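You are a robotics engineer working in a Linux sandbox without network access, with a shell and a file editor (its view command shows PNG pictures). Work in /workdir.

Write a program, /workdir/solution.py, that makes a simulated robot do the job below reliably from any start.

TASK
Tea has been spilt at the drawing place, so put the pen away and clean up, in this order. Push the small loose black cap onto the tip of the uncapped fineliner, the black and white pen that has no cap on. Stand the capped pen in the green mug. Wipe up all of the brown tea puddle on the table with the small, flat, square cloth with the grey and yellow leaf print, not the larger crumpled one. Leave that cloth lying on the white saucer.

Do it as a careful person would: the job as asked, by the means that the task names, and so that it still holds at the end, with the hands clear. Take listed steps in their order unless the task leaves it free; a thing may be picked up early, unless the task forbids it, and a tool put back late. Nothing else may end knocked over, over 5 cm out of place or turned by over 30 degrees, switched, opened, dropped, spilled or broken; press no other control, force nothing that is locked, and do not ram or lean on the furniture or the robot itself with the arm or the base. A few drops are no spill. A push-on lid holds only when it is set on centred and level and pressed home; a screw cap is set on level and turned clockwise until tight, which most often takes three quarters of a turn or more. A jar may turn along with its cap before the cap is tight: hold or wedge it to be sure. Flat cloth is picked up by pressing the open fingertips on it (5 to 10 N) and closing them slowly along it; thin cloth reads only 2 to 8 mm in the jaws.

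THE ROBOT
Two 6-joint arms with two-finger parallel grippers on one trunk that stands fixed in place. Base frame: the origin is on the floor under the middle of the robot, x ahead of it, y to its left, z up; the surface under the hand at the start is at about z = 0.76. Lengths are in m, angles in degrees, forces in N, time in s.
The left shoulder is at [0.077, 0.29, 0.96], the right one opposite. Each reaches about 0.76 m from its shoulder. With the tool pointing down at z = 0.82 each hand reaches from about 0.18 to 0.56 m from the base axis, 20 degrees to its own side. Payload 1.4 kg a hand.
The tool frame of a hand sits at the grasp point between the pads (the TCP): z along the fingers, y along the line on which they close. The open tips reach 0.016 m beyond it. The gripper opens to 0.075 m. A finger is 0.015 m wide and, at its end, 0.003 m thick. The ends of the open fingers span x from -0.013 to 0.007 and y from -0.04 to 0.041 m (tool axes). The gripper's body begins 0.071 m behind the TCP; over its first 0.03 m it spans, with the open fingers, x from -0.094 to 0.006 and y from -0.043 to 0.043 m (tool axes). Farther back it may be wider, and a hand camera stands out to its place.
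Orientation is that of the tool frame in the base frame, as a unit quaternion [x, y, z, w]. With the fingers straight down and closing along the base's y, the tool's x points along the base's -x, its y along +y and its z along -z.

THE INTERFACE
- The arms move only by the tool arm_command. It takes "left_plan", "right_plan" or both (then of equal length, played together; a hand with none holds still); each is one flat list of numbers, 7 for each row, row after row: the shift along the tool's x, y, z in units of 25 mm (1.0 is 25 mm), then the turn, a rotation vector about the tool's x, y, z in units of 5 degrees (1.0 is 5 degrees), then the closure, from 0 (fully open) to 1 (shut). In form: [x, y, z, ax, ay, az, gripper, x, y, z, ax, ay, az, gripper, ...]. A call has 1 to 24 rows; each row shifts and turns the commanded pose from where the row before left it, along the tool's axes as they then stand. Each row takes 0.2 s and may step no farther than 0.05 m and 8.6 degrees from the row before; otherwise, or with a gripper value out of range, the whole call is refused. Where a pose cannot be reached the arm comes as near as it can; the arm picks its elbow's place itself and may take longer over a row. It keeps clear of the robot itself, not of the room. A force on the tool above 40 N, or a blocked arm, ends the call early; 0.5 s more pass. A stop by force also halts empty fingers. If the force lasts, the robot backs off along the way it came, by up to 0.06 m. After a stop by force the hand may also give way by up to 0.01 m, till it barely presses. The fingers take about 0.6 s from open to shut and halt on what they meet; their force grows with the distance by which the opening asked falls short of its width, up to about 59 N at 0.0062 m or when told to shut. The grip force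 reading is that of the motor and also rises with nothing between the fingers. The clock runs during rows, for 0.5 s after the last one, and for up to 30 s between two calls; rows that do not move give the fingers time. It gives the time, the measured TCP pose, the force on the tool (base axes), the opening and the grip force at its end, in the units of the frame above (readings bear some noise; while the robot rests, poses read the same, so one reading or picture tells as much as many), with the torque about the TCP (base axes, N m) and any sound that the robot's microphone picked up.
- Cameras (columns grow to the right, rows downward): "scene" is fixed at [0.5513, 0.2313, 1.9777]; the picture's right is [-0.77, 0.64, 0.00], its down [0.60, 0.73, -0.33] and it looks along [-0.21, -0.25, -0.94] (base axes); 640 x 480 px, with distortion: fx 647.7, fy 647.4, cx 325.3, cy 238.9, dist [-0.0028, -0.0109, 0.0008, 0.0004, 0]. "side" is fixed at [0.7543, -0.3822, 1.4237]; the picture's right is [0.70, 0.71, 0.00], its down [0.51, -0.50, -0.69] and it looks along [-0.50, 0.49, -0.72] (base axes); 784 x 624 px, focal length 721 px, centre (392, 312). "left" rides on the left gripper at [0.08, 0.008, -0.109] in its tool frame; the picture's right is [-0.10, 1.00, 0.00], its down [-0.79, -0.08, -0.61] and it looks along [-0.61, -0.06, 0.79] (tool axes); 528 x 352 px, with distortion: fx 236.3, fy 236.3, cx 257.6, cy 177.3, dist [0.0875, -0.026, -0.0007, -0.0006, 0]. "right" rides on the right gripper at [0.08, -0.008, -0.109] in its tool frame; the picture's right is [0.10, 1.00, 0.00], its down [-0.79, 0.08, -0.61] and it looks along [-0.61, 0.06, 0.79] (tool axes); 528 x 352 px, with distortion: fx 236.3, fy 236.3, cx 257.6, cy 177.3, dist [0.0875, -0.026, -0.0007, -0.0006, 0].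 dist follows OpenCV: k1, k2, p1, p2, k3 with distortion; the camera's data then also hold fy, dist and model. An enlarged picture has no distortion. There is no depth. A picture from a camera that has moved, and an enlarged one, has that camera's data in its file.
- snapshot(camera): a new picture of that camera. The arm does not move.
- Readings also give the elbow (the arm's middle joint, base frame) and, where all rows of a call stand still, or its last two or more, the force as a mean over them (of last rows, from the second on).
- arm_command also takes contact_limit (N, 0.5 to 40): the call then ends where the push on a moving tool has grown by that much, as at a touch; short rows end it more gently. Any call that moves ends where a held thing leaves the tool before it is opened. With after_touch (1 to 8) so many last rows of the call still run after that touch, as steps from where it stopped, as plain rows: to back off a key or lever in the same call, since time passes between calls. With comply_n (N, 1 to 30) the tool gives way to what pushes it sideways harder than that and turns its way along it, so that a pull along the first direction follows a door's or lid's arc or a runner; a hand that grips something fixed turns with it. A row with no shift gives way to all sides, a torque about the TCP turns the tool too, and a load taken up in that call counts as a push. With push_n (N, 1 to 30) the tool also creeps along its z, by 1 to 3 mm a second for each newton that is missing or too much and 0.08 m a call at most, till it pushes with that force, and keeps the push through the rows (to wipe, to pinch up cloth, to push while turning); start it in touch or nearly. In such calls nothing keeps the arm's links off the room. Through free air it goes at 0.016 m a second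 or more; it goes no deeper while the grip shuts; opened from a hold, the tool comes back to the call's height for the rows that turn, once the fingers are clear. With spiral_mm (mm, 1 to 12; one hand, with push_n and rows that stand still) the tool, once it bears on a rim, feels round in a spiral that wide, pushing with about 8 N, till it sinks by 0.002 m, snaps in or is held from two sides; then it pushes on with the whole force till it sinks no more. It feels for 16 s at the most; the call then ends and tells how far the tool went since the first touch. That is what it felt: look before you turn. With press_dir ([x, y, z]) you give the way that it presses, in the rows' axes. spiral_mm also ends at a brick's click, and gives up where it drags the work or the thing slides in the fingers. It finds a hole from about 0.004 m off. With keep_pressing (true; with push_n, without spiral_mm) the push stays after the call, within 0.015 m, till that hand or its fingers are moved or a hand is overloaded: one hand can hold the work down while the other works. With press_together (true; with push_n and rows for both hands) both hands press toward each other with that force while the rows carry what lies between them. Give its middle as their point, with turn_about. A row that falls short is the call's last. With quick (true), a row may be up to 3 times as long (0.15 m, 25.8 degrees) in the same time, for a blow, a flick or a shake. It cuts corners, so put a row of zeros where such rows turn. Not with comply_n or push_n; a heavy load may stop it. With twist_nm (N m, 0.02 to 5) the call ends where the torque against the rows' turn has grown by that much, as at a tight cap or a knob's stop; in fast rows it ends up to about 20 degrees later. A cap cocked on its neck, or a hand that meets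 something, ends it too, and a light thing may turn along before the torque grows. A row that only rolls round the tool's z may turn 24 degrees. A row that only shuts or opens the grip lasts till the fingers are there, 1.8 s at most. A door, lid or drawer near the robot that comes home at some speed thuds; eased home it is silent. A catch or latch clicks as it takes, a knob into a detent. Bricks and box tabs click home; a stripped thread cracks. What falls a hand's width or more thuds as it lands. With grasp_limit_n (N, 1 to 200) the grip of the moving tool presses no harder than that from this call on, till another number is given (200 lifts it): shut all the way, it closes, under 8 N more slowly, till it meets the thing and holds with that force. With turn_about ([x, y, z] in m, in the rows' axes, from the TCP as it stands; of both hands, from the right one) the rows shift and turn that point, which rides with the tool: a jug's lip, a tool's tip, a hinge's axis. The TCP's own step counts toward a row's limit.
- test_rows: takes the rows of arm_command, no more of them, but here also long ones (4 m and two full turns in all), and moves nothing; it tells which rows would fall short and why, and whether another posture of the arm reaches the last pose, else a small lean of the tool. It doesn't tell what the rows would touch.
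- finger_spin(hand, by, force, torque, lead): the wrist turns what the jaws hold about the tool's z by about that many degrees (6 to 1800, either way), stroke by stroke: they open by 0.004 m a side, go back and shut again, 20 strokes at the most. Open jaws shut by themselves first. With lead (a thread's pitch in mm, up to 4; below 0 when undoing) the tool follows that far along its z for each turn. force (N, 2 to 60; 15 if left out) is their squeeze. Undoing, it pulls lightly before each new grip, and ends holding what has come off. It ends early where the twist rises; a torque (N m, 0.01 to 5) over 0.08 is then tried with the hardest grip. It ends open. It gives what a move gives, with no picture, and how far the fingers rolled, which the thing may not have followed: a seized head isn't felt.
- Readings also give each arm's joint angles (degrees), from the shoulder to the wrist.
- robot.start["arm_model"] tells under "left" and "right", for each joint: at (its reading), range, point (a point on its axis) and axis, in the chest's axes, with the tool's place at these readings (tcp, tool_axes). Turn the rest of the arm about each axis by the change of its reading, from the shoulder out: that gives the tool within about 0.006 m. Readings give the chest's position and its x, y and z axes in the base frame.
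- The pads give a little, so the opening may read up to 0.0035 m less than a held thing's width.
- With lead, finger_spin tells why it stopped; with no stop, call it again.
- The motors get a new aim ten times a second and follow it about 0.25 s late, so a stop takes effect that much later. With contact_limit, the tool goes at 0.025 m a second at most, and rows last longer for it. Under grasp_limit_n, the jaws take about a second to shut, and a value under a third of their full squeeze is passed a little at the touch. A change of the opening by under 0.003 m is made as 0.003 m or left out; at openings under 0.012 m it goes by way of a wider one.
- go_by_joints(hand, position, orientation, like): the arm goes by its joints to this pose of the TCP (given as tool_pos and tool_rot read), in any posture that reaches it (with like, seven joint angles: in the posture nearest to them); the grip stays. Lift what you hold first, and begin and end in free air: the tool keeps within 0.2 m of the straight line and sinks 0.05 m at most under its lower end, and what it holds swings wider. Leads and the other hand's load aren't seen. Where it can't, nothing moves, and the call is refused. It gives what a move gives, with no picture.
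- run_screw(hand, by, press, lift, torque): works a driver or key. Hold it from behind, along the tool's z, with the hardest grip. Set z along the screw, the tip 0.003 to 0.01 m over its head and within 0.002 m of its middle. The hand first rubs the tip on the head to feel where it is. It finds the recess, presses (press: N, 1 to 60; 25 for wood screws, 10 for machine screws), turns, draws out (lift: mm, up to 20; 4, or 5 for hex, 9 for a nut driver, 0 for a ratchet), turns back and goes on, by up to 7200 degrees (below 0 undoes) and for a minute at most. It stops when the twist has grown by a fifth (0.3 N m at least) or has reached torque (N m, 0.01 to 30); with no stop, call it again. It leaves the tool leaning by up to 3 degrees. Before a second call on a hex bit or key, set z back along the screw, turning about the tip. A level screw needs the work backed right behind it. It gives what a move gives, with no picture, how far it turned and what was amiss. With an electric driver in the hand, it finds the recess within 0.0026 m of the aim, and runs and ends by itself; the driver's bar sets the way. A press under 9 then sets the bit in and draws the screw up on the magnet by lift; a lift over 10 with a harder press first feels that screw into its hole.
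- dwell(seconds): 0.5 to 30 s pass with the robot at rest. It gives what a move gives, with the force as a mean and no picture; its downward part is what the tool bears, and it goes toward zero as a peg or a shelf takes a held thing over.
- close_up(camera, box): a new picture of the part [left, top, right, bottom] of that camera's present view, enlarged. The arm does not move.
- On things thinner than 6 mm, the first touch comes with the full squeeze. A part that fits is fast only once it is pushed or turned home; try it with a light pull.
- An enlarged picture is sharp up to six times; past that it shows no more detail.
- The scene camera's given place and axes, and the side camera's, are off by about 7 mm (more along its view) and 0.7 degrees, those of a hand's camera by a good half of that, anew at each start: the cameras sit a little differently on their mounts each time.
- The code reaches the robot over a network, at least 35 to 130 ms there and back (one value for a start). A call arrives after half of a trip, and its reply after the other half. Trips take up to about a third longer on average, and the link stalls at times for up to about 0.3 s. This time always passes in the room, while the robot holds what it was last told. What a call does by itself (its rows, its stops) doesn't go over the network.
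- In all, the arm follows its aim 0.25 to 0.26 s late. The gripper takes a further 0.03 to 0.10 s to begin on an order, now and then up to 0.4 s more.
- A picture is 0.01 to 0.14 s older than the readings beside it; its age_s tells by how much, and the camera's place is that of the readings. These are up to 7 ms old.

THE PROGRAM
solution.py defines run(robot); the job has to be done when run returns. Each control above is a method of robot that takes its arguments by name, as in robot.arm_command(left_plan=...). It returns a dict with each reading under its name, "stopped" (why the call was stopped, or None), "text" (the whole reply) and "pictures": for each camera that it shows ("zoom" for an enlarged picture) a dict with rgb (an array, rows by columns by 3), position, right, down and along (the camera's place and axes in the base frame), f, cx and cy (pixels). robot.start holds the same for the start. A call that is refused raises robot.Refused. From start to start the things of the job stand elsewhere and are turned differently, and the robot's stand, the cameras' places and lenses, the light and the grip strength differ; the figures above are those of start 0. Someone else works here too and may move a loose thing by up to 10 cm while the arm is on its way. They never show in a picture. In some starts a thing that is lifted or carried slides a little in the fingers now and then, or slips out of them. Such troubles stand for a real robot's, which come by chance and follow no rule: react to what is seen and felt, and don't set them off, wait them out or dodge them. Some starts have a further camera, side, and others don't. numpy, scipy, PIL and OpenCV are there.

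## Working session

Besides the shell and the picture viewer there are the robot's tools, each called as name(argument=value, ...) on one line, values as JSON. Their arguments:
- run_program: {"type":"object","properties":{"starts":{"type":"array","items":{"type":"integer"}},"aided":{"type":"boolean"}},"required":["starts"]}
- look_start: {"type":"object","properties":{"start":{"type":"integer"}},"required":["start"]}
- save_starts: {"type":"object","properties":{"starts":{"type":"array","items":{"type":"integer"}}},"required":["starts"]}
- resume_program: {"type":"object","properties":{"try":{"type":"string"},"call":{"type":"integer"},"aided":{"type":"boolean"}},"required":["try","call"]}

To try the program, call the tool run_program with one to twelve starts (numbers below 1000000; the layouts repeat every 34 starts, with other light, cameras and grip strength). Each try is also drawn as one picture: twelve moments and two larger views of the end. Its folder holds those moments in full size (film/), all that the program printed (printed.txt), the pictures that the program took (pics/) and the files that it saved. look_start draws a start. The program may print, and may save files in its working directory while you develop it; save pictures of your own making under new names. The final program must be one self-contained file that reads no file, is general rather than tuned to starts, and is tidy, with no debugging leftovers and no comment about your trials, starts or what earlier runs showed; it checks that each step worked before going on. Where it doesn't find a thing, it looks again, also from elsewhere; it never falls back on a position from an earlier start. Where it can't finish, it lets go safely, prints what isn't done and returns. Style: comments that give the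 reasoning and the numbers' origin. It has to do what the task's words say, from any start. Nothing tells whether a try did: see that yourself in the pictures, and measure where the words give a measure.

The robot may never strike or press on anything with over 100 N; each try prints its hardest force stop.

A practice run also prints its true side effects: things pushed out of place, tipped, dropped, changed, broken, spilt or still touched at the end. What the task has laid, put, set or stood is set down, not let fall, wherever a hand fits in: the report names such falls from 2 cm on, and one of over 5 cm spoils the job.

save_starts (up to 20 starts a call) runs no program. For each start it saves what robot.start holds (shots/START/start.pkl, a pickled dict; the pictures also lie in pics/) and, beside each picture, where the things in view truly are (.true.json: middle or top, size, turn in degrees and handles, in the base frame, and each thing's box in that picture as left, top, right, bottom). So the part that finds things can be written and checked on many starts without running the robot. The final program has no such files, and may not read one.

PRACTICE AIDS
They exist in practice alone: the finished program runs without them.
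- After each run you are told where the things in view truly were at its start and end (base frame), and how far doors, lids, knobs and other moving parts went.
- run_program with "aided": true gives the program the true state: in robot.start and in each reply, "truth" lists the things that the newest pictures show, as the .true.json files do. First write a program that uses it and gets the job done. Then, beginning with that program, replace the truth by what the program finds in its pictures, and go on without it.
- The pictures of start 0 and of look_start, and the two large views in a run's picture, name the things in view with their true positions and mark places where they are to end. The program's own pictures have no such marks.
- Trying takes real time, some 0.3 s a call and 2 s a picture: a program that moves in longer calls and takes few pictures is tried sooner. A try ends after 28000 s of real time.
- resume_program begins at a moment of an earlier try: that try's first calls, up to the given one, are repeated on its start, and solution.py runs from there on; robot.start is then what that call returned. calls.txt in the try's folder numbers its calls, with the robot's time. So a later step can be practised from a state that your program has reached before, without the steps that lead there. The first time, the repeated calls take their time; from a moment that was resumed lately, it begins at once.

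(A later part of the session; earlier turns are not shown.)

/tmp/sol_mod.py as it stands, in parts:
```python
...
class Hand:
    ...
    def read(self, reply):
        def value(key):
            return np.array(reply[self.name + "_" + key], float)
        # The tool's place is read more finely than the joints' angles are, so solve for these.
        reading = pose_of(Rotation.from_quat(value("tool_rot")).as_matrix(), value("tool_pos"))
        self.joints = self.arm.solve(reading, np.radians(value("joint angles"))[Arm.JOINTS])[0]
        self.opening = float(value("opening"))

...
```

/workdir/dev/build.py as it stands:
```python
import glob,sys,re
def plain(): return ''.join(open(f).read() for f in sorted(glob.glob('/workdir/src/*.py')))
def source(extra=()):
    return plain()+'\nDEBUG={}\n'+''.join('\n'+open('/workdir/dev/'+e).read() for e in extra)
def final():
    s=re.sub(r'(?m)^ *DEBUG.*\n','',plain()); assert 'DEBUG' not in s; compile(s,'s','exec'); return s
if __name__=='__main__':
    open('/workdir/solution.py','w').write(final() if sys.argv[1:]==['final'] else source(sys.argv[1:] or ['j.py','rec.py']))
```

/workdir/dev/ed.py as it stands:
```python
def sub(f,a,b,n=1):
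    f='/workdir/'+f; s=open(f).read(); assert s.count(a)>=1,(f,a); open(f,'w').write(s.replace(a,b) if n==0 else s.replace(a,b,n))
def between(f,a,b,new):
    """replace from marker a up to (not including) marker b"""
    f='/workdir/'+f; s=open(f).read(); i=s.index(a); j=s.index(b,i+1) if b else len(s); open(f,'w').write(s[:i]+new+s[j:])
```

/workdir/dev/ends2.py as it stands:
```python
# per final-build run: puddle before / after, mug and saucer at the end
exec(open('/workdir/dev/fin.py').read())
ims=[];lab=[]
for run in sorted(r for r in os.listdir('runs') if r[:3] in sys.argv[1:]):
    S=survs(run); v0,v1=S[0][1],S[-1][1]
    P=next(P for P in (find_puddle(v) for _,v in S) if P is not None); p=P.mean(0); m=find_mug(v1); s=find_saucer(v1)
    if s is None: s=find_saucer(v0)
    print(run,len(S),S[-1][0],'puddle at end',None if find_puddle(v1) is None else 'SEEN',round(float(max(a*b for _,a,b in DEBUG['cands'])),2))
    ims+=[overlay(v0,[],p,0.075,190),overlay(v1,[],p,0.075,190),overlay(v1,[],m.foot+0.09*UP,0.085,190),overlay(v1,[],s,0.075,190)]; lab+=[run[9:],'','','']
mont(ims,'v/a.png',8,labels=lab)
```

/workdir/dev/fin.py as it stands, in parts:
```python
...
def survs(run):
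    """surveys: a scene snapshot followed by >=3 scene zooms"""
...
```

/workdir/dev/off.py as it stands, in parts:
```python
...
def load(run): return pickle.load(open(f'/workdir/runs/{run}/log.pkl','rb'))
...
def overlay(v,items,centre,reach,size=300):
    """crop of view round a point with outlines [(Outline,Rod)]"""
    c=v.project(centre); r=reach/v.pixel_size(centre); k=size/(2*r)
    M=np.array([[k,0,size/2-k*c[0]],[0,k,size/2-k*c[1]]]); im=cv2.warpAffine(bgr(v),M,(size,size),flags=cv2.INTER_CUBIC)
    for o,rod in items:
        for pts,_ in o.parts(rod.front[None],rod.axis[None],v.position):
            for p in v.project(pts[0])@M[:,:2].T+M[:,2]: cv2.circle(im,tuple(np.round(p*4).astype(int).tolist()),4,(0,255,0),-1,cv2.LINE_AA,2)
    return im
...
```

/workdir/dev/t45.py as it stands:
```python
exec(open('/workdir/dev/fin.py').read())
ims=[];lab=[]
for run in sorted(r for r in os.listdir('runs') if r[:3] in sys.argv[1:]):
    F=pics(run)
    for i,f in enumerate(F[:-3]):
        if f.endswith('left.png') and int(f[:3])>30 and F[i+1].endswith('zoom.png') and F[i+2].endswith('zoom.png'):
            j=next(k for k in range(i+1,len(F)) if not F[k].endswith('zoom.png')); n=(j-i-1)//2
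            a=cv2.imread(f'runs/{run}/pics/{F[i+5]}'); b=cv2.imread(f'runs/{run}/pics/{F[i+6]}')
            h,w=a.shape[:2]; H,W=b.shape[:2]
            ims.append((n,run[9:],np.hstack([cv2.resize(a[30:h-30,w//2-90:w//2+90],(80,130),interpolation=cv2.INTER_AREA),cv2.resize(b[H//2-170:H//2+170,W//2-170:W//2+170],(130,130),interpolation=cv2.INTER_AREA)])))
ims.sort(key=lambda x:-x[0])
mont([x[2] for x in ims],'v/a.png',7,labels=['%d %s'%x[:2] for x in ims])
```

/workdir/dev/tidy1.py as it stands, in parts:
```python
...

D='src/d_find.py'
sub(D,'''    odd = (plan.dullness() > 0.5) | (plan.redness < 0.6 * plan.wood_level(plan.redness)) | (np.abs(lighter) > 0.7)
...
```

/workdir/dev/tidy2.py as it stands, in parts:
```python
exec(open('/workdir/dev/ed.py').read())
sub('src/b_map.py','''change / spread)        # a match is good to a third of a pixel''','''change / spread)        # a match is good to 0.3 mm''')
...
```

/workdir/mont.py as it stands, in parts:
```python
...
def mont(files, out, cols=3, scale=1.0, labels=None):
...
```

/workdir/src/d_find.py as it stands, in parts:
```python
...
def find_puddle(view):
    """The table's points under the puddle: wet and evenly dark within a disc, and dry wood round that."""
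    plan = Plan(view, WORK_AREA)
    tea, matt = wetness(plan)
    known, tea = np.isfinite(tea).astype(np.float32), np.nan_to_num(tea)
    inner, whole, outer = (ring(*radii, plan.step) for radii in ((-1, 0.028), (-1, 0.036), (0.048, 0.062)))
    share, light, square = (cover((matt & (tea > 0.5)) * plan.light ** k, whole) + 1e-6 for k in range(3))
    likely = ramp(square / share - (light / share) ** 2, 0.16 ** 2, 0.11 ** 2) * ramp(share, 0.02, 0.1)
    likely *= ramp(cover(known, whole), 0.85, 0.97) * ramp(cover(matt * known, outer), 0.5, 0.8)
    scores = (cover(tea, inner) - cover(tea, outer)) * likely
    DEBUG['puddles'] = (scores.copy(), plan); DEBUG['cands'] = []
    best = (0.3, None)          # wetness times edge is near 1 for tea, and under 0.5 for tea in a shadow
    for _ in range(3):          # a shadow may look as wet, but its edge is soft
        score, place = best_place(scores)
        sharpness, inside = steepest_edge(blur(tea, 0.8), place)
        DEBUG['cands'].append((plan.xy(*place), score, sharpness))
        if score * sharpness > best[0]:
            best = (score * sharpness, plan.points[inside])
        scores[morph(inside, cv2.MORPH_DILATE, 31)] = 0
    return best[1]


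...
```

```bash
cd /workdir && cat > dev/t55.py <<'EOF'
import pickle,numpy as np
o=pickle.load(open('/tmp/cmp0.pkl','rb'))+pickle.load(open('/tmp/cmp1.pkl','rb')); print(len(o))
for ph in(0,1):
    for k in o[0][1][0][ph]:
        A=[(r,res[0][ph][k],res[1][ph][k]) for r,res in o]
        miss=[[r[9:] for r,*x in A if x[i][0] is None] for i in(0,1)]
        d=sorted((round(1000*np.linalg.norm(a[0]-b[0]),1),r[9:]) for r,a,b in A if a[0] is not None and b[0] is not None)
        sc=[np.sort([x[i][1] for r,*x in A if x[i][1] is not None]).round(2) for i in(0,1)]
        if k=='puddle' and ph: print(ph,k,'seen',[len(A)-len(m) for m in miss],'max',sc[0][-3:],sc[1][-3:]); continue
        print(ph,k,'miss',miss,'shift',[(float(a),b) for a,b in d[-3:]],'low',sc[0][:4],sc[1][:4])
EOF
python3 dev/t55.py
```

```text
82
0 pen miss [[], []] shift [(0.2, '218'), (0.2, '34021'), (0.4, '91122')] low [0.82 0.88 0.9  0.92] [0.82 0.88 0.9  0.92]
0 cap miss [[], []] shift [(0.3, '612097'), (0.3, '862168'), (3.0, '510011')] low [] []
0 mug miss [[], []] shift [(0.0, '994908'), (0.0, '99702'), (1.0, '326')] low [0.38 0.43 0.51 0.52] [0.38 0.43 0.51 0.52]
0 saucer miss [['262366'], []] shift [(0.0, '994744'), (0.0, '994908'), (0.0, '99702')] low [0.31 0.89 0.93 0.94] [0.89 0.93 0.94 0.94]
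0 cloth miss [[], []] shift [(0.9, '439485'), (1.1, '350'), (1.2, '714028')] low [] []
0 puddle miss [[], []] shift [(0.0, '994744'), (0.0, '994908'), (0.0, '99702')] low [0.44 0.52 0.55 0.63] [0.44 0.52 0.55 0.63]
1 mug miss [[], []] shift [(1.0, '850020'), (1.0, '994908'), (1.4, '210')] low [0.34 0.36 0.37 0.4 ] [0.34 0.36 0.37 0.4 ]
1 saucer miss [[], []] shift [(0.0, '994744'), (0.0, '994908'), (0.0, '99702')] low [0.68 0.72 0.77 0.79] [0.71 0.77 0.79 0.79]
1 cloth miss [[], []] shift [(2.9, '351'), (6.8, '348'), (11.3, '326')] low [] []
1 puddle seen [2, 2] max [0.25 0.31 0.36] [0.25 0.31 0.36]
```

```bash
cd /workdir && cat > dev/t56.py <<'EOF'
exec(open('/workdir/dev/fin.py').read())
o=pickle.load(open('/tmp/cmp0.pkl','rb'))+pickle.load(open('/tmp/cmp1.pkl','rb')); ims=[];lab=[]
for run,res in o:
    p,s=res[1][1]['puddle']
    if p is not None:
        S=survs(run); print(run,p.round(3),round(s,2),'true',res[1][0]['puddle'][0].round(3),round(res[1][0]['puddle'][1],2))
        ims+=[overlay(S[0][1],[],p,0.14,330),overlay(S[-1][1],[],p,0.14,330)]; lab+=[run[9:],'end']
mont(ims,'v/b.png',4,labels=lab)
EOF
python3 dev/t56.py
```

```text
025_start347 [ 0.544 -0.225  0.76 ] 0.31 true [ 0.537 -0.094  0.76 ] 1.05
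025_start348 [ 0.531 -0.112  0.76 ] 0.36 true [0.521 0.007 0.76 ] 1.04
```

View /workdir/v/b.png

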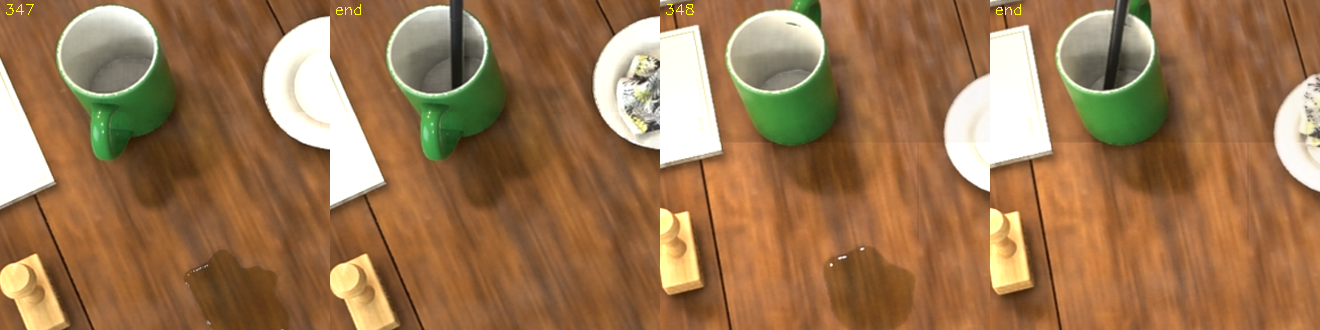

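```bash
cd /workdir && python3 - <<'EOF'
exec(open('/workdir/dev/ed.py').read())
sub('src/d_find.py',"    best = (0.3, None)          # wetness times edge is near 1 for tea, and under 0.5 for tea in a shadow\n    for _ in range(3):          # a shadow may look as wet, but its edge is soft\n",
"    # A shadow may look as wet, but its edge is soft.  Wetness times edge is near 1 for tea, about half of\n    # that for tea in a shadow, and about a third for the darkest shadow alone.\n    best = (0.37, None)\n    for _ in range(3):\n")
EOF
python3 dev/build.py final && diff bak/final_030.py solution.py; awk 'length>110' solution.py | head -3; python3 -c "import ast;ast.parse(open('solution.py').read())"; grep -n -i "debug\|truth\|open(\|start [0-9]\|trial\|earlier run" solution.py | head; cp solution.py bak/final_031.py; cp -r src bak/src_031
```

```text
774,775c774,777
<     best = (0.3, None)          # wetness times edge is near 1 for tea, and under 0.5 for tea in a shadow
<     for _ in range(3):          # a shadow may look as wet, but its edge is soft
---
>     # A shadow may look as wet, but its edge is soft.  Wetness times edge is near 1 for tea, about half of
>     # that for tea in a shadow, and about a third for the darkest shadow alone.
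>     best = (0.37, None)
>     for _ in range(3):
1192c1194,1195
<                 large.rgb[seen] = np.maximum(fine * gain, coarse * (fine > 250))[seen]     # keep whites white
---
>                 lost = ramp(fine, 210, 250) * np.maximum(coarse - fine * gain, 0)   # and flattens the whites
>                 large.rgb[seen] = (fine * gain + lost)[seen]
```

run_program(starts=[634229,119031,145216,969297,926858,822094,858092,270265,861958,400388,980726,131769])

```text
start 634229: the program ran to its end; ended at 252 s after 142 calls; force stops 0; side effects: none; picture: runs/031_start634229/film.png
truly, at the start (base frame, m): 0.5 mm fineliner pen middle [0.416, 0.134, 0.765], turned -99.0 degrees; mug top [0.469, -0.262, 0.767], turned 111.0 degrees; leaf print cloth middle [0.442, 0.213, 0.763], its own corners [[0.397, 0.265, 0.762], [0.392, 0.255, 0.766], [0.488, 0.256, 0.766], [0.493, 0.254, 0.762]], 55% lying open; saucer middle [0.329, -0.035, 0.769], turned 178.0 degrees; pressed cranesbill middle [0.343, 0.326, 0.773], turned -90.0 degrees; pen cap middle [0.339, 0.05, 0.779], turned -90.0 degrees; pressed rock rose middle [0.323, 0.356, 0.773], turned -90.0 degrees; pressed flowering sprig middle [0.443, 0.338, 0.773], turned -90.0 degrees; pressed dandelion leaf middle [0.371, 0.385, 0.773], turned -90.0 degrees; flower press board middle [0.396, 0.381, 0.766], turned -91.0 degrees; blotting board middle [0.404, 0.388, 0.772], turned -90.0 degrees; round glass cup middle [0.557, 0.264, 0.794], turned -48.0 degrees; mug middle [0.462, -0.245, 0.807], turned 111.0 degrees; lemongrass bunch middle [0.592, 0.199, 0.875], turned -90.0 degrees; pressed seed head middle [0.344, 0.445, 0.773], turned -90.0 degrees; pressed dandelion middle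 [0.398, 0.457, 0.773], turned -90.0 degrees
truly, at the end (base frame, m): 0.5 mm fineliner pen middle [0.46, -0.274, 0.823], turned -84.0 degrees; mug top [0.469, -0.262, 0.767], turned 111.0 degrees; leaf print cloth middle [0.329, -0.037, 0.78], its own corners [[0.331, 0.0, 0.767], [0.321, 0.011, 0.775], [0.371, -0.043, 0.773], [0.367, -0.059, 0.774]], 23% lying open; saucer middle [0.329, -0.035, 0.769], turned 178.0 degrees; pressed seed head middle [0.344, 0.445, 0.773], turned -90.0 degrees; mobile phone middle [0.397, 0.553, 0.764], turned -89.0 degrees; pressed dandelion middle [0.398, 0.457, 0.773], turned -90.0 degrees; pressed rock rose middle [0.323, 0.356, 0.773], turned -90.0 degrees; pressed dandelion leaf middle [0.371, 0.385, 0.773], turned -90.0 degrees; 0.3 mm fineliner pen middle [0.415, 0.64, 0.765], turned -101.0 degrees; magnifying glass middle [0.4, -0.379, 0.764], turned -90.0 degrees; blotting board middle [0.404, 0.388, 0.772], turned -90.0 degrees; flower press board middle [0.396, 0.381, 0.766], turned -91.0 degrees; magnifying glass middle [0.45, 0.608, 0.764], turned -5.0 degrees; pressed cranesbill middle [0.343, 0.326, 0.773], turned -90.0 degrees; pen cap middle [0.448, -0.296, 0.874], turned -103.0 degrees
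truly, parts that move: phone side button slides from 0 (shut) to 1 (open) mm: -0 at the start, -0 to -0 on the way, -0 at the end; ink pad lid turns from 0 (shut) to 170 (open) degrees: -0 at the start, -0 to -0 on the way, -0 at the end
Not done: nothing

start 119031: the program ran to its end; ended at 277 s after 172 calls; force stops 0; side effects: none; picture: runs/031_start119031/film.png
truly, at the start (base frame, m): 0.5 mm fineliner pen middle [0.416, 0.084, 0.765], turned -99.0 degrees; mug top [0.474, -0.256, 0.767], turned 19.0 degrees; leaf print cloth middle [0.442, 0.163, 0.763], its own corners [[0.397, 0.215, 0.762], [0.392, 0.205, 0.766], [0.488, 0.206, 0.766], [0.493, 0.204, 0.762]], 55% lying open; saucer middle [0.316, -0.17, 0.769], turned 70.0 degrees; pen cap middle [0.339, 0.0, 0.779], turned -90.0 degrees; pressed cranesbill middle [0.343, 0.276, 0.773], turned -90.0 degrees; mug middle [0.491, -0.25, 0.807], turned 19.0 degrees; pressed rock rose middle [0.323, 0.306, 0.773], turned -90.0 degrees; pressed flowering sprig middle [0.443, 0.288, 0.773], turned -90.0 degrees; pressed dandelion leaf middle [0.371, 0.335, 0.773], turned -90.0 degrees; flower press board middle [0.396, 0.331, 0.766], turned -91.0 degrees; blotting board middle [0.404, 0.338, 0.772], turned -90.0 degrees; round glass cup middle [0.557, 0.214, 0.794], turned -48.0 degrees; lemongrass bunch middle [0.592, 0.149, 0.875], turned -90.0 degrees; pressed seed head middle [0.344, 0.395, 0.773], turned -90.0 degrees; magnifying glass middle [0.4, -0.429, 0.764], turned -90.0 degrees
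truly, at the end (base frame, m): 0.5 mm fineliner pen middle [0.466, -0.268, 0.823], turned -63.0 degrees; mug top [0.474, -0.256, 0.767], turned 19.0 degrees; leaf print cloth middle [0.319, -0.174, 0.782], its own corners [[0.316, -0.141, 0.767], [0.341, -0.133, 0.774], [0.357, -0.185, 0.773], [0.347, -0.199, 0.772]], 24% lying open; saucer middle [0.316, -0.17, 0.769], turned 70.0 degrees; pressed seed head middle [0.344, 0.395, 0.773], turned -90.0 degrees; mobile phone middle [0.397, 0.503, 0.764], turned -89.0 degrees; pressed dandelion middle [0.397, 0.407, 0.773], turned -90.0 degrees; 0.3 mm fineliner pen middle [0.415, 0.59, 0.765], turned -101.0 degrees; magnifying glass middle [0.4, -0.429, 0.764], turned -90.0 degrees; pressed rock rose middle [0.323, 0.306, 0.773], turned -90.0 degrees; magnifying glass middle [0.45, 0.558, 0.764], turned -5.0 degrees; pressed dandelion leaf middle [0.371, 0.335, 0.773], turned -90.0 degrees; blotting board middle [0.404, 0.338, 0.772], turned -90.0 degrees; pencil middle [0.441, 0.596, 0.764], turned 79.0 degrees; flower press board middle [0.396, 0.331, 0.766], turned -91.0 degrees; pressed cranesbill middle [0.343, 0.276, 0.773], turned -90.0 degrees
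truly, parts that move: phone side button slides from 0 (shut) to 1 (open) mm: -0 at the start, -0 to -0 on the way, -0 at the end; ink pad lid turns from 0 (shut) to 170 (open) degrees: -0 at the start, -0 to -0 on the way, -0 at the end
Not done: nothing

start 145216: the program ran to its end; ended at 254 s after 148 calls; force stops 0; side effects: none; picture: runs/031_start145216/film.png
truly, at the start (base frame, m): 0.5 mm fineliner pen middle [0.416, 0.134, 0.765], turned -99.0 degrees; mug top [0.475, -0.105, 0.767], turned 0.0 degrees; leaf print cloth middle [0.442, 0.213, 0.763], its own corners [[0.397, 0.265, 0.762], [0.392, 0.255, 0.766], [0.488, 0.256, 0.766], [0.493, 0.254, 0.762]], 55% lying open; saucer middle [0.426, -0.222, 0.769], turned -90.0 degrees; mug middle [0.493, -0.105, 0.807], turned 0.0 degrees; pen cap middle [0.339, 0.05, 0.779], turned -90.0 degrees; pressed cranesbill middle [0.343, 0.326, 0.773], turned -90.0 degrees; pressed rock rose middle [0.323, 0.356, 0.773], turned -90.0 degrees; magnifying glass middle [0.4, -0.379, 0.764], turned -90.0 degrees; pressed flowering sprig middle [0.443, 0.338, 0.773], turned -90.0 degrees; round glass cup middle [0.557, 0.264, 0.794], turned -48.0 degrees; pressed dandelion leaf middle [0.371, 0.385, 0.773], turned -90.0 degrees; flower press board middle [0.396, 0.381, 0.766], turned -91.0 degrees; rubber stamp middle [0.62, -0.07, 0.799], turned -90.0 degrees; blotting board middle [0.404, 0.388, 0.772], turned -90.0 degrees; lemongrass bunch middle [0.592, 0.199, 0.875], turned -90.0 degrees
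truly, at the end (base frame, m): 0.5 mm fineliner pen middle [0.469, -0.115, 0.822], turned -42.0 degrees; mug top [0.475, -0.105, 0.767], turned 0.0 degrees; leaf print cloth middle [0.426, -0.217, 0.779], its own corners [[0.437, -0.225, 0.767], [0.459, -0.205, 0.767], [0.444, -0.274, 0.778], [0.437, -0.258, 0.766]], 27% lying open; saucer middle [0.426, -0.222, 0.769], turned -90.0 degrees; pressed seed head middle [0.344, 0.445, 0.773], turned -90.0 degrees; pressed dandelion middle [0.398, 0.457, 0.773], turned -90.0 degrees; mobile phone middle [0.397, 0.553, 0.764], turned -89.0 degrees; pressed rock rose middle [0.323, 0.356, 0.773], turned -90.0 degrees; pressed dandelion leaf middle [0.371, 0.385, 0.773], turned -90.0 degrees; blotting board middle [0.404, 0.388, 0.772], turned -90.0 degrees; 0.3 mm fineliner pen middle [0.415, 0.64, 0.765], turned -101.0 degrees; flower press board middle [0.396, 0.381, 0.766], turned -91.0 degrees; pressed cranesbill middle [0.343, 0.326, 0.773], turned -90.0 degrees; magnifying glass middle [0.45, 0.608, 0.764], turned -5.0 degrees; magnifying glass middle [0.4, -0.379, 0.764], turned -90.0 degrees; pencil middle [0.441, 0.645, 0.764], turned 79.0 degrees
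truly, parts that move: phone side button slides from 0 (shut) to 1 (open) mm: -0 at the start, -0 to -0 on the way, -0 at the end
Not done: nothing

start 969297: the program ran to its end; ended at 266 s after 146 calls; force stops 0; side effects: none; picture: runs/031_start969297/film.png
truly, at the start (base frame, m): 0.5 mm fineliner pen middle [0.416, 0.084, 0.765], turned -99.0 degrees; mug top [0.498, -0.28, 0.767], turned -126.0 degrees; leaf print cloth middle [0.442, 0.163, 0.763], its own corners [[0.397, 0.215, 0.762], [0.392, 0.205, 0.766], [0.488, 0.206, 0.766], [0.493, 0.204, 0.762]], 55% lying open; saucer middle [0.308, -0.17, 0.769], turned 85.0 degrees; pen cap middle [0.339, 0.0, 0.779], turned -90.0 degrees; pressed cranesbill middle [0.343, 0.276, 0.773], turned -90.0 degrees; pressed rock rose middle [0.323, 0.306, 0.773], turned -90.0 degrees; mug middle [0.488, -0.295, 0.807], turned -126.0 degrees; pressed flowering sprig middle [0.443, 0.288, 0.773], turned -90.0 degrees; round glass cup middle [0.557, 0.214, 0.794], turned -48.0 degrees; pressed dandelion leaf middle [0.371, 0.335, 0.773], turned -90.0 degrees; flower press board middle [0.396, 0.331, 0.766], turned -91.0 degrees; blotting board middle [0.404, 0.338, 0.772], turned -90.0 degrees; lemongrass bunch middle [0.592, 0.149, 0.875], turned -90.0 degrees; lemongrass vase middle [0.622, 0.122, 0.796], turned -90.0 degrees; magnifying glass middle [0.4, -0.429, 0.764], turned -90.0 degrees
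truly, at the end (base frame, m): 0.5 mm fineliner pen middle [0.489, -0.287, 0.822], turned -85.0 degrees; mug top [0.498, -0.28, 0.767], turned -126.0 degrees; leaf print cloth middle [0.307, -0.174, 0.782], its own corners [[0.316, -0.141, 0.767], [0.305, -0.121, 0.776], [0.351, -0.181, 0.773], [0.338, -0.184, 0.768]], 24% lying open; saucer middle [0.308, -0.17, 0.769], turned 85.0 degrees; pressed seed head middle [0.344, 0.395, 0.773], turned -90.0 degrees; mobile phone middle [0.397, 0.503, 0.764], turned -89.0 degrees; pressed dandelion middle [0.397, 0.407, 0.773], turned -90.0 degrees; 0.3 mm fineliner pen middle [0.415, 0.59, 0.765], turned -101.0 degrees; magnifying glass middle [0.4, -0.429, 0.764], turned -90.0 degrees; pressed rock rose middle [0.323, 0.306, 0.773], turned -90.0 degrees; magnifying glass middle [0.45, 0.558, 0.764], turned -5.0 degrees; pressed dandelion leaf middle [0.371, 0.335, 0.773], turned -90.0 degrees; pencil middle [0.441, 0.596, 0.764], turned 79.0 degrees; blotting board middle [0.404, 0.338, 0.772], turned -90.0 degrees; flower press board middle [0.396, 0.331, 0.766], turned -91.0 degrees; pen cap middle [0.471, 0.579, 0.766], turned -101.0 degrees
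truly, parts that move: phone side button slides from 0 (shut) to 1 (open) mm: -0 at the start, -0 to -0 on the way, -0 at the end; ink pad lid turns from 0 (shut) to 170 (open) degrees: -0 at the start, -0 to -0 on the way, -0 at the end
Not done: nothing

start 926858: the program ran to its end; ended at 253 s after 146 calls; force stops 0; side effects: none; picture: runs/031_start926858/film.png
truly, at the start (base frame, m): 0.5 mm fineliner pen middle [0.466, 0.084, 0.765], turned -99.0 degrees; mug top [0.532, -0.171, 0.767], turned -73.0 degrees; leaf print cloth middle [0.492, 0.163, 0.763], its own corners [[0.447, 0.215, 0.762], [0.442, 0.205, 0.766], [0.538, 0.206, 0.766], [0.543, 0.204, 0.762]], 55% lying open; saucer middle [0.37, -0.134, 0.769], turned -29.0 degrees; mug middle [0.537, -0.188, 0.807], turned -73.0 degrees; pen cap middle [0.389, 0.0, 0.779], turned -90.0 degrees; pressed seed head middle [0.394, 0.395, 0.773], turned -90.0 degrees; pressed rock rose middle [0.373, 0.306, 0.773], turned -90.0 degrees; pressed dandelion middle [0.447, 0.407, 0.773], turned -90.0 degrees; mobile phone middle [0.447, 0.503, 0.764], turned -89.0 degrees; pressed dandelion leaf middle [0.421, 0.335, 0.773], turned -90.0 degrees; magnifying glass middle [0.45, -0.429, 0.764], turned -90.0 degrees; blotting board middle [0.454, 0.338, 0.772], turned -90.0 degrees; flower press board middle [0.446, 0.331, 0.766], turned -91.0 degrees; pressed cranesbill middle [0.393, 0.276, 0.773], turned -90.0 degrees; 0.3 mm fineliner pen middle [0.465, 0.59, 0.765], turned -101.0 degrees
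truly, at the end (base frame, m): 0.5 mm fineliner pen middle [0.53, -0.183, 0.822], turned -106.0 degrees; mug top [0.532, -0.171, 0.767], turned -73.0 degrees; leaf print cloth middle [0.372, -0.131, 0.781], its own corners [[0.368, -0.101, 0.767], [0.378, -0.084, 0.776], [0.411, -0.14, 0.772], [0.405, -0.147, 0.767]], 25% lying open; saucer middle [0.37, -0.134, 0.769], turned -29.0 degrees; pressed seed head middle [0.394, 0.395, 0.773], turned -90.0 degrees; mobile phone middle [0.447, 0.503, 0.764], turned -89.0 degrees; pressed dandelion middle [0.447, 0.407, 0.773], turned -90.0 degrees; 0.3 mm fineliner pen middle [0.465, 0.59, 0.765], turned -101.0 degrees; pressed rock rose middle [0.373, 0.306, 0.773], turned -90.0 degrees; magnifying glass middle [0.45, -0.429, 0.764], turned -90.0 degrees; magnifying glass middle [0.5, 0.558, 0.764], turned -5.0 degrees; pressed dandelion leaf middle [0.421, 0.335, 0.773], turned -90.0 degrees; blotting board middle [0.454, 0.338, 0.772], turned -90.0 degrees; pencil middle [0.491, 0.596, 0.764], turned 79.0 degrees; flower press board middle [0.446, 0.331, 0.766], turned -91.0 degrees; pressed cranesbill middle [0.393, 0.276, 0.773], turned -90.0 degrees
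truly, parts that move: phone side button slides from 0 (shut) to 1 (open) mm: -0 at the start, -0 to -0 on the way, -0 at the end; ink pad lid turns from 0 (shut) to 170 (open) degrees: -0 at the start, -0 to -0 on the way, -0 at the end
Not done: nothing

start 822094: the program ran to its end; ended at 277 s after 150 calls; force stops 0; side effects: none; picture: runs/031_start822094/film.png
truly, at the start (base frame, m): 0.5 mm fineliner pen middle [0.466, 0.134, 0.765], turned -99.0 degrees; mug top [0.555, -0.184, 0.767], turned -120.0 degrees; leaf print cloth middle [0.492, 0.213, 0.763], its own corners [[0.447, 0.265, 0.762], [0.442, 0.255, 0.766], [0.538, 0.256, 0.766], [0.543, 0.254, 0.762]], 55% lying open; saucer middle [0.379, -0.107, 0.769], turned 126.0 degrees; pen cap middle [0.389, 0.05, 0.779], turned -90.0 degrees; mug middle [0.546, -0.2, 0.807], turned -120.0 degrees; pressed cranesbill middle [0.393, 0.326, 0.773], turned -90.0 degrees; pressed rock rose middle [0.373, 0.356, 0.773], turned -90.0 degrees; magnifying glass middle [0.45, -0.379, 0.764], turned -90.0 degrees; pressed dandelion leaf middle [0.421, 0.385, 0.773], turned -90.0 degrees; flower press board middle [0.446, 0.381, 0.766], turned -91.0 degrees; pressed flowering sprig middle [0.493, 0.338, 0.773], turned -90.0 degrees; blotting board middle [0.454, 0.388, 0.772], turned -90.0 degrees; rubber stamp middle [0.67, -0.07, 0.799], turned -90.0 degrees; pressed seed head middle [0.394, 0.445, 0.773], turned -90.0 degrees; round glass cup middle [0.607, 0.264, 0.794], turned -48.0 degrees
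truly, at the end (base frame, m): 0.5 mm fineliner pen middle [0.547, -0.194, 0.823], turned -64.0 degrees; mug top [0.555, -0.184, 0.767], turned -120.0 degrees; leaf print cloth middle [0.377, -0.109, 0.78], its own corners [[0.39, -0.088, 0.767], [0.375, -0.057, 0.776], [0.422, -0.12, 0.774], [0.401, -0.131, 0.767]], 25% lying open; saucer middle [0.379, -0.107, 0.769], turned 126.0 degrees; pressed seed head middle [0.394, 0.445, 0.773], turned -90.0 degrees; pressed rock rose middle [0.373, 0.356, 0.773], turned -90.0 degrees; pressed dandelion middle [0.447, 0.457, 0.773], turned -90.0 degrees; mobile phone middle [0.447, 0.553, 0.764], turned -89.0 degrees; pressed dandelion leaf middle [0.421, 0.385, 0.773], turned -90.0 degrees; 0.3 mm fineliner pen middle [0.465, 0.64, 0.765], turned -101.0 degrees; pressed cranesbill middle [0.393, 0.326, 0.773], turned -90.0 degrees; blotting board middle [0.454, 0.388, 0.772], turned -90.0 degrees; flower press board middle [0.446, 0.381, 0.766], turned -91.0 degrees; magnifying glass middle [0.45, -0.379, 0.764], turned -90.0 degrees; magnifying glass middle [0.5, 0.608, 0.764], turned -5.0 degrees; pencil middle [0.491, 0.646, 0.764], turned 79.0 degrees
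truly, parts that move: phone side button slides from 0 (shut) to 1 (open) mm: -0 at the start, -0 to -0 on the way, -0 at the end; ink pad lid turns from 0 (shut) to 170 (open) degrees: -0 at the start, -0 to -0 on the way, -0 at the end
Not done: nothing

start 858092: the program ran to its end; ended at 259 s after 142 calls; force stops 0; side effects: none; picture: runs/031_start858092/film.png
truly, at the start (base frame, m): 0.5 mm fineliner pen middle [0.416, 0.084, 0.765], turned -99.0 degrees; leaf print cloth middle [0.442, 0.163, 0.763], its own corners [[0.397, 0.215, 0.762], [0.392, 0.205, 0.766], [0.488, 0.206, 0.766], [0.493, 0.204, 0.762]], 55% lying open; saucer middle [0.321, -0.177, 0.769], turned -165.0 degrees; pen cap middle [0.339, 0.0, 0.779], turned -90.0 degrees; mug middle [0.495, -0.181, 0.807], turned -2.0 degrees; pressed seed head middle [0.344, 0.395, 0.773], turned -90.0 degrees; pressed dandelion middle [0.397, 0.407, 0.773], turned -90.0 degrees; mobile phone middle [0.397, 0.503, 0.764], turned -89.0 degrees; pressed rock rose middle [0.323, 0.306, 0.773], turned -90.0 degrees; pressed dandelion leaf middle [0.371, 0.335, 0.773], turned -90.0 degrees; phone side button middle [0.419, 0.467, 0.765], slid to -0.0 (shut 0.0, open 0.001); blotting board middle [0.404, 0.338, 0.772], turned -90.0 degrees; flower press board middle [0.396, 0.331, 0.766], turned -91.0 degrees; pressed cranesbill middle [0.343, 0.276, 0.773], turned -90.0 degrees; 0.3 mm fineliner pen middle [0.415, 0.59, 0.765], turned -101.0 degrees; pressed daisy middle [0.473, 0.384, 0.774], turned -90.0 degrees
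truly, at the end (base frame, m): 0.5 mm fineliner pen middle [0.47, -0.191, 0.823], turned -125.0 degrees; mug top [0.477, -0.18, 0.767], turned -2.0 degrees; leaf print cloth middle [0.322, -0.177, 0.782], its own corners [[0.337, -0.153, 0.767], [0.333, -0.134, 0.774], [0.358, -0.2, 0.775], [0.357, -0.198, 0.772]], 21% lying open; saucer middle [0.321, -0.177, 0.769], turned -165.0 degrees; pressed seed head middle [0.344, 0.395, 0.773], turned -90.0 degrees; mobile phone middle [0.397, 0.503, 0.764], turned -89.0 degrees; pressed dandelion middle [0.397, 0.407, 0.773], turned -90.0 degrees; 0.3 mm fineliner pen middle [0.415, 0.59, 0.765], turned -101.0 degrees; phone side button middle [0.419, 0.467, 0.765], slid to -0.0 (shut 0.0, open 0.001); magnifying glass middle [0.4, -0.429, 0.764], turned -90.0 degrees; pressed rock rose middle [0.323, 0.306, 0.773], turned -90.0 degrees; magnifying glass middle [0.45, 0.558, 0.764], turned -5.0 degrees; pressed dandelion leaf middle [0.371, 0.335, 0.773], turned -90.0 degrees; pencil middle [0.441, 0.596, 0.764], turned 79.0 degrees; blotting board middle [0.404, 0.338, 0.772], turned -90.0 degrees; flower press board middle [0.396, 0.331, 0.766], turned -91.0 degrees
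truly, parts that move: phone side button slides from 0 (shut) to 1 (open) mm: -0 at the start, -0 to -0 on the way, -0 at the end; ink pad lid turns from 0 (shut) to 170 (open) degrees: -0 at the start, -0 to -0 on the way, -0 at the end
Not done: nothing

start 270265: the program ran to its end; ended at 250 s after 141 calls; force stops 0; side effects: none; picture: runs/031_start270265/film.png
truly, at the start (base frame, m): 0.5 mm fineliner pen middle [0.416, 0.134, 0.765], turned -99.0 degrees; mug top [0.5, -0.15, 0.767], turned -90.0 degrees; leaf print cloth middle [0.442, 0.213, 0.763], its own corners [[0.397, 0.265, 0.762], [0.392, 0.255, 0.766], [0.488, 0.256, 0.766], [0.493, 0.254, 0.762]], 55% lying open; saucer middle [0.363, -0.17, 0.769], turned -23.0 degrees; pen cap middle [0.339, 0.05, 0.779], turned -90.0 degrees; mug middle [0.5, -0.168, 0.807], turned -90.0 degrees; pressed cranesbill middle [0.343, 0.326, 0.773], turned -90.0 degrees; pressed rock rose middle [0.323, 0.356, 0.773], turned -90.0 degrees; pressed flowering sprig middle [0.443, 0.338, 0.773], turned -90.0 degrees; magnifying glass middle [0.4, -0.379, 0.764], turned -90.0 degrees; round glass cup middle [0.557, 0.264, 0.794], turned -48.0 degrees; pressed dandelion leaf middle [0.371, 0.385, 0.773], turned -90.0 degrees; flower press board middle [0.396, 0.381, 0.766], turned -91.0 degrees; blotting board middle [0.404, 0.388, 0.772], turned -90.0 degrees; lemongrass bunch middle [0.592, 0.199, 0.875], turned -90.0 degrees; rubber stamp middle [0.62, -0.07, 0.799], turned -90.0 degrees
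truly, at the end (base frame, m): 0.5 mm fineliner pen middle [0.489, -0.16, 0.823], turned -63.0 degrees; mug top [0.5, -0.15, 0.767], turned -90.0 degrees; leaf print cloth middle [0.367, -0.168, 0.783], its own corners [[0.369, -0.143, 0.772], [0.377, -0.121, 0.777], [0.408, -0.175, 0.774], [0.39, -0.163, 0.767]], 24% lying open; saucer middle [0.363, -0.17, 0.769], turned -23.0 degrees; pressed seed head middle [0.344, 0.445, 0.773], turned -90.0 degrees; mobile phone middle [0.397, 0.553, 0.764], turned -89.0 degrees; pressed rock rose middle [0.323, 0.356, 0.773], turned -90.0 degrees; pressed dandelion middle [0.397, 0.457, 0.773], turned -90.0 degrees; pressed dandelion leaf middle [0.371, 0.385, 0.773], turned -90.0 degrees; 0.3 mm fineliner pen middle [0.415, 0.64, 0.765], turned -101.0 degrees; blotting board middle [0.404, 0.388, 0.772], turned -90.0 degrees; flower press board middle [0.396, 0.381, 0.766], turned -91.0 degrees; pressed cranesbill middle [0.343, 0.326, 0.773], turned -90.0 degrees; magnifying glass middle [0.45, 0.608, 0.764], turned -5.0 degrees; magnifying glass middle [0.4, -0.379, 0.764], turned -90.0 degrees; pencil middle [0.441, 0.646, 0.764], turned 79.0 degrees
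truly, parts that move: phone side button slides from 0 (shut) to 1 (open) mm: -0 at the start, -0 to -0 on the way, -0 at the end; ink pad lid turns from 0 (shut) to 170 (open) degrees: -0 at the start, -0 to -0 on the way, -0 at the end
Not done: nothing

start 861958: the program ran to its end; ended at 247 s after 138 calls; force stops 0; side effects: none; picture: runs/031_start861958/film.png
truly, at the start (base frame, m): 0.5 mm fineliner pen middle [0.416, 0.084, 0.765], turned -99.0 degrees; leaf print cloth middle [0.442, 0.163, 0.763], its own corners [[0.397, 0.215, 0.762], [0.392, 0.205, 0.766], [0.488, 0.206, 0.766], [0.493, 0.204, 0.762]], 55% lying open; saucer middle [0.317, -0.245, 0.769], turned -33.0 degrees; mug middle [0.491, -0.299, 0.807], turned -178.0 degrees; pressed seed head middle [0.344, 0.395, 0.773], turned -90.0 degrees; pressed dandelion middle [0.398, 0.407, 0.773], turned -90.0 degrees; pressed rock rose middle [0.323, 0.306, 0.773], turned -90.0 degrees; magnifying glass middle [0.4, -0.429, 0.764], turned -90.0 degrees; pen cap middle [0.339, 0.0, 0.779], turned -90.0 degrees; pressed dandelion leaf middle [0.371, 0.335, 0.773], turned -90.0 degrees; mobile phone middle [0.397, 0.503, 0.764], turned -89.0 degrees; blotting board middle [0.404, 0.338, 0.772], turned -90.0 degrees; flower press board middle [0.396, 0.331, 0.766], turned -91.0 degrees; pressed cranesbill middle [0.343, 0.276, 0.773], turned -90.0 degrees; pressed daisy middle [0.473, 0.384, 0.774], turned -90.0 degrees; 0.3 mm fineliner pen middle [0.415, 0.59, 0.765], turned -101.0 degrees
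truly, at the end (base frame, m): 0.5 mm fineliner pen middle [0.501, -0.308, 0.823], turned -54.0 degrees; mug top [0.509, -0.298, 0.767], turned -178.0 degrees; leaf print cloth middle [0.314, -0.246, 0.78], its own corners [[0.316, -0.209, 0.767], [0.31, -0.207, 0.771], [0.366, -0.226, 0.778], [0.366, -0.24, 0.776]], 23% lying open; saucer middle [0.317, -0.245, 0.769], turned -33.0 degrees; pressed seed head middle [0.344, 0.395, 0.773], turned -90.0 degrees; pressed dandelion middle [0.398, 0.407, 0.773], turned -90.0 degrees; magnifying glass middle [0.4, -0.429, 0.764], turned -90.0 degrees; pressed rock rose middle [0.323, 0.306, 0.773], turned -90.0 degrees; pressed dandelion leaf middle [0.371, 0.335, 0.773], turned -90.0 degrees; blotting board middle [0.404, 0.338, 0.772], turned -90.0 degrees; flower press board middle [0.396, 0.331, 0.766], turned -91.0 degrees; pressed cranesbill middle [0.343, 0.276, 0.773], turned -90.0 degrees; pen cap middle [0.48, -0.326, 0.872], turned -72.0 degrees; pencil middle [0.489, -0.6, 0.764], turned -90.0 degrees; pressed flowering sprig middle [0.443, 0.288, 0.773], turned -90.0 degrees; mug middle [0.491, -0.299, 0.807], turned -178.0 degrees
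truly, parts that move: ink pad lid turns from 0 (shut) to 170 (open) degrees: -0 at the start, -0 to -0 on the way, -0 at the end
Not done: nothing

start 400388: the program ran to its end; ended at 263 s after 150 calls; force stops 0; side effects: none; picture: runs/031_start400388/film.png
truly, at the start (base frame, m): 0.5 mm fineliner pen middle [0.416, 0.084, 0.765], turned -99.0 degrees; mug top [0.483, -0.261, 0.767], turned 80.0 degrees; leaf print cloth middle [0.442, 0.163, 0.763], its own corners [[0.397, 0.215, 0.762], [0.392, 0.205, 0.766], [0.488, 0.206, 0.766], [0.493, 0.204, 0.762]], 55% lying open; saucer middle [0.338, -0.113, 0.769], turned -179.0 degrees; pen cap middle [0.339, 0.0, 0.779], turned -90.0 degrees; pressed cranesbill middle [0.343, 0.276, 0.773], turned -90.0 degrees; mug middle [0.486, -0.243, 0.807], turned 80.0 degrees; pressed rock rose middle [0.323, 0.306, 0.773], turned -90.0 degrees; pressed flowering sprig middle [0.443, 0.288, 0.773], turned -90.0 degrees; round glass cup middle [0.557, 0.214, 0.794], turned -48.0 degrees; pressed dandelion leaf middle [0.371, 0.335, 0.773], turned -90.0 degrees; flower press board middle [0.396, 0.331, 0.766], turned -91.0 degrees; blotting board middle [0.404, 0.338, 0.772], turned -90.0 degrees; lemongrass bunch middle [0.592, 0.149, 0.875], turned -90.0 degrees; lemongrass vase middle [0.622, 0.122, 0.796], turned -90.0 degrees; pressed seed head middle [0.344, 0.395, 0.773], turned -90.0 degrees
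truly, at the end (base frame, m): 0.5 mm fineliner pen middle [0.476, -0.273, 0.823], turned -52.0 degrees; mug top [0.483, -0.261, 0.767], turned 80.0 degrees; leaf print cloth middle [0.338, -0.11, 0.779], its own corners [[0.351, -0.087, 0.767], [0.337, -0.069, 0.773], [0.396, -0.095, 0.779], [0.378, -0.09, 0.774]], 28% lying open; saucer middle [0.338, -0.113, 0.769], turned -179.0 degrees; pressed seed head middle [0.344, 0.395, 0.773], turned -90.0 degrees; mobile phone middle [0.397, 0.503, 0.764], turned -89.0 degrees; 0.3 mm fineliner pen middle [0.415, 0.59, 0.765], turned -101.0 degrees; magnifying glass middle [0.4, -0.429, 0.764], turned -90.0 degrees; pressed rock rose middle [0.323, 0.306, 0.773], turned -90.0 degrees; pressed dandelion leaf middle [0.371, 0.335, 0.773], turned -90.0 degrees; blotting board middle [0.404, 0.338, 0.772], turned -90.0 degrees; flower press board middle [0.396, 0.331, 0.766], turned -91.0 degrees; pressed cranesbill middle [0.343, 0.276, 0.773], turned -90.0 degrees; pencil middle [0.489, -0.6, 0.764], turned -90.0 degrees; pen cap middle [0.462, -0.295, 0.873], turned -58.0 degrees; lavender sketch middle [0.444, 0.698, 0.76], its own corners [[0.366, 0.79, 0.76], [0.336, 0.645, 0.76], [0.522, 0.607, 0.76], [0.552, 0.751, 0.76]], 100% lying open
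truly, parts that move: ink pad lid turns from 0 (shut) to 170 (open) degrees: -0 at the start, -0 to -0 on the way, -0 at the end
Not done: nothing

start 980726: the program ran to its end; ended at 265 s after 150 calls; force stops 0; side effects: none; picture: runs/031_start980726/film.png
truly, at the start (base frame, m): 0.5 mm fineliner pen middle [0.466, 0.134, 0.765], turned -99.0 degrees; mug top [0.55, -0.15, 0.767], turned -90.0 degrees; leaf print cloth middle [0.492, 0.213, 0.763], its own corners [[0.447, 0.265, 0.762], [0.442, 0.255, 0.766], [0.538, 0.256, 0.766], [0.543, 0.254, 0.762]], 55% lying open; saucer middle [0.368, -0.162, 0.769], turned -113.0 degrees; pen cap middle [0.389, 0.05, 0.779], turned -90.0 degrees; mug middle [0.55, -0.168, 0.807], turned -90.0 degrees; pressed cranesbill middle [0.393, 0.326, 0.773], turned -90.0 degrees; pressed rock rose middle [0.373, 0.356, 0.773], turned -90.0 degrees; pressed dandelion leaf middle [0.421, 0.385, 0.773], turned -90.0 degrees; magnifying glass middle [0.45, -0.379, 0.764], turned -90.0 degrees; flower press board middle [0.446, 0.381, 0.766], turned -91.0 degrees; blotting board middle [0.454, 0.388, 0.772], turned -90.0 degrees; pressed flowering sprig middle [0.493, 0.338, 0.773], turned -90.0 degrees; pressed seed head middle [0.394, 0.445, 0.773], turned -90.0 degrees; rubber stamp middle [0.67, -0.07, 0.799], turned -90.0 degrees; round glass cup middle [0.607, 0.264, 0.794], turned -48.0 degrees
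truly, at the end (base frame, m): 0.5 mm fineliner pen middle [0.544, -0.166, 0.824], turned -62.0 degrees; mug top [0.55, -0.15, 0.767], turned -90.0 degrees; leaf print cloth middle [0.374, -0.162, 0.778], its own corners [[0.384, -0.138, 0.767], [0.387, -0.132, 0.768], [0.422, -0.18, 0.779], [0.411, -0.187, 0.776]], 29% lying open; saucer middle [0.368, -0.162, 0.769], turned -113.0 degrees; pressed seed head middle [0.394, 0.445, 0.773], turned -90.0 degrees; pressed rock rose middle [0.373, 0.356, 0.773], turned -90.0 degrees; pressed dandelion middle [0.447, 0.457, 0.773], turned -90.0 degrees; mobile phone middle [0.447, 0.553, 0.764], turned -89.0 degrees; pressed dandelion leaf middle [0.421, 0.385, 0.773], turned -90.0 degrees; pressed cranesbill middle [0.393, 0.326, 0.773], turned -90.0 degrees; blotting board middle [0.454, 0.388, 0.772], turned -90.0 degrees; flower press board middle [0.446, 0.381, 0.766], turned -91.0 degrees; 0.3 mm fineliner pen middle [0.465, 0.64, 0.765], turned -101.0 degrees; magnifying glass middle [0.5, 0.608, 0.764], turned -5.0 degrees; magnifying glass middle [0.45, -0.379, 0.764], turned -90.0 degrees; pressed daisy middle [0.523, 0.434, 0.774], turned -90.0 degrees
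truly, parts that move: ink pad lid turns from 0 (shut) to 170 (open) degrees: -0 at the start, -0 to -0 on the way, -0 at the end
Not done: nothing

start 131769: the program ran to its end; ended at 248 s after 141 calls; force stops 0; side effects: none; picture: runs/031_start131769/film.png
truly, at the start (base frame, m): 0.5 mm fineliner pen middle [0.416, 0.034, 0.765], turned -99.0 degrees; mug top [0.485, -0.244, 0.767], turned 76.0 degrees; leaf print cloth middle [0.442, 0.113, 0.763], its own corners [[0.397, 0.165, 0.762], [0.392, 0.155, 0.766], [0.488, 0.156, 0.766], [0.493, 0.154, 0.762]], 55% lying open; saucer middle [0.338, -0.21, 0.769], turned -132.0 degrees; mug middle [0.489, -0.227, 0.807], turned 76.0 degrees; pressed cranesbill middle [0.343, 0.226, 0.773], turned -90.0 degrees; pen cap middle [0.339, -0.05, 0.779], turned -90.0 degrees; pressed rock rose middle [0.323, 0.256, 0.773], turned -90.0 degrees; pressed flowering sprig middle [0.443, 0.238, 0.773], turned -90.0 degrees; pressed dandelion leaf middle [0.371, 0.285, 0.773], turned -90.0 degrees; flower press board middle [0.396, 0.281, 0.766], turned -91.0 degrees; blotting board middle [0.404, 0.288, 0.772], turned -90.0 degrees; round glass cup middle [0.557, 0.164, 0.794], turned -48.0 degrees; pressed seed head middle [0.344, 0.345, 0.773], turned -90.0 degrees; magnifying glass middle [0.4, -0.479, 0.764], turned -90.0 degrees; pressed dandelion middle [0.398, 0.357, 0.773], turned -90.0 degrees
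truly, at the end (base frame, m): 0.5 mm fineliner pen middle [0.479, -0.256, 0.823], turned -55.0 degrees; mug top [0.485, -0.244, 0.767], turned 76.0 degrees; leaf print cloth middle [0.341, -0.212, 0.781], its own corners [[0.35, -0.194, 0.767], [0.357, -0.186, 0.767], [0.38, -0.226, 0.775], [0.372, -0.225, 0.77]], 22% lying open; saucer middle [0.338, -0.21, 0.769], turned -132.0 degrees; mobile phone middle [0.397, 0.453, 0.764], turned -89.0 degrees; pressed seed head middle [0.344, 0.345, 0.773], turned -90.0 degrees; magnifying glass middle [0.4, -0.479, 0.764], turned -90.0 degrees; pressed dandelion middle [0.398, 0.357, 0.773], turned -90.0 degrees; pressed rock rose middle [0.323, 0.256, 0.773], turned -90.0 degrees; pressed dandelion leaf middle [0.371, 0.285, 0.773], turned -90.0 degrees; blotting board middle [0.404, 0.288, 0.772], turned -90.0 degrees; lavender sketch middle [0.444, 0.648, 0.76], its own corners [[0.366, 0.74, 0.76], [0.336, 0.595, 0.76], [0.522, 0.556, 0.76], [0.552, 0.701, 0.76]], 100% lying open; flower press board middle [0.396, 0.281, 0.766], turned -91.0 degrees; pencil middle [0.489, -0.65, 0.764], turned -90.0 degrees; pressed cranesbill middle [0.343, 0.226, 0.773], turned -90.0 degrees; pressed daisy middle [0.473, 0.334, 0.774], turned -90.0 degrees
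truly, parts that move: phone side button slides from 0 (shut) to 1 (open) mm: -0 at the start, -0 to -0 on the way, -0 at the end; ink pad lid turns from 0 (shut) to 170 (open) degrees: -0 at the start, -0 to -0 on the way, -0 at the end
Not done: nothing
```

```bash
cd /workdir && python3 dev/t45.py 031 >/dev/null 2>&1; cp v/a.png v/c.png; python3 dev/ends2.py 031 2>&1 | tail -12
```

```text
031_start119031 2 195_scene.png puddle at end None 0.11
031_start131769 2 159_scene.png puddle at end None 0.12
031_start145216 2 168_scene.png puddle at end None 0.12
031_start270265 2 163_scene.png puddle at end None 0.11
031_start400388 2 173_scene.png puddle at end None 0.1
031_start634229 2 163_scene.png puddle at end None 0.1
031_start822094 2 172_scene.png puddle at end None 0.13
031_start858092 2 164_scene.png puddle at end None 0.15
031_start861958 2 159_scene.png puddle at end None 0.14
031_start926858 2 165_scene.png puddle at end None 0.11
031_start969297 2 168_scene.png puddle at end None 0.14
031_start980726 2 170_scene.png puddle at end None 0.11
```

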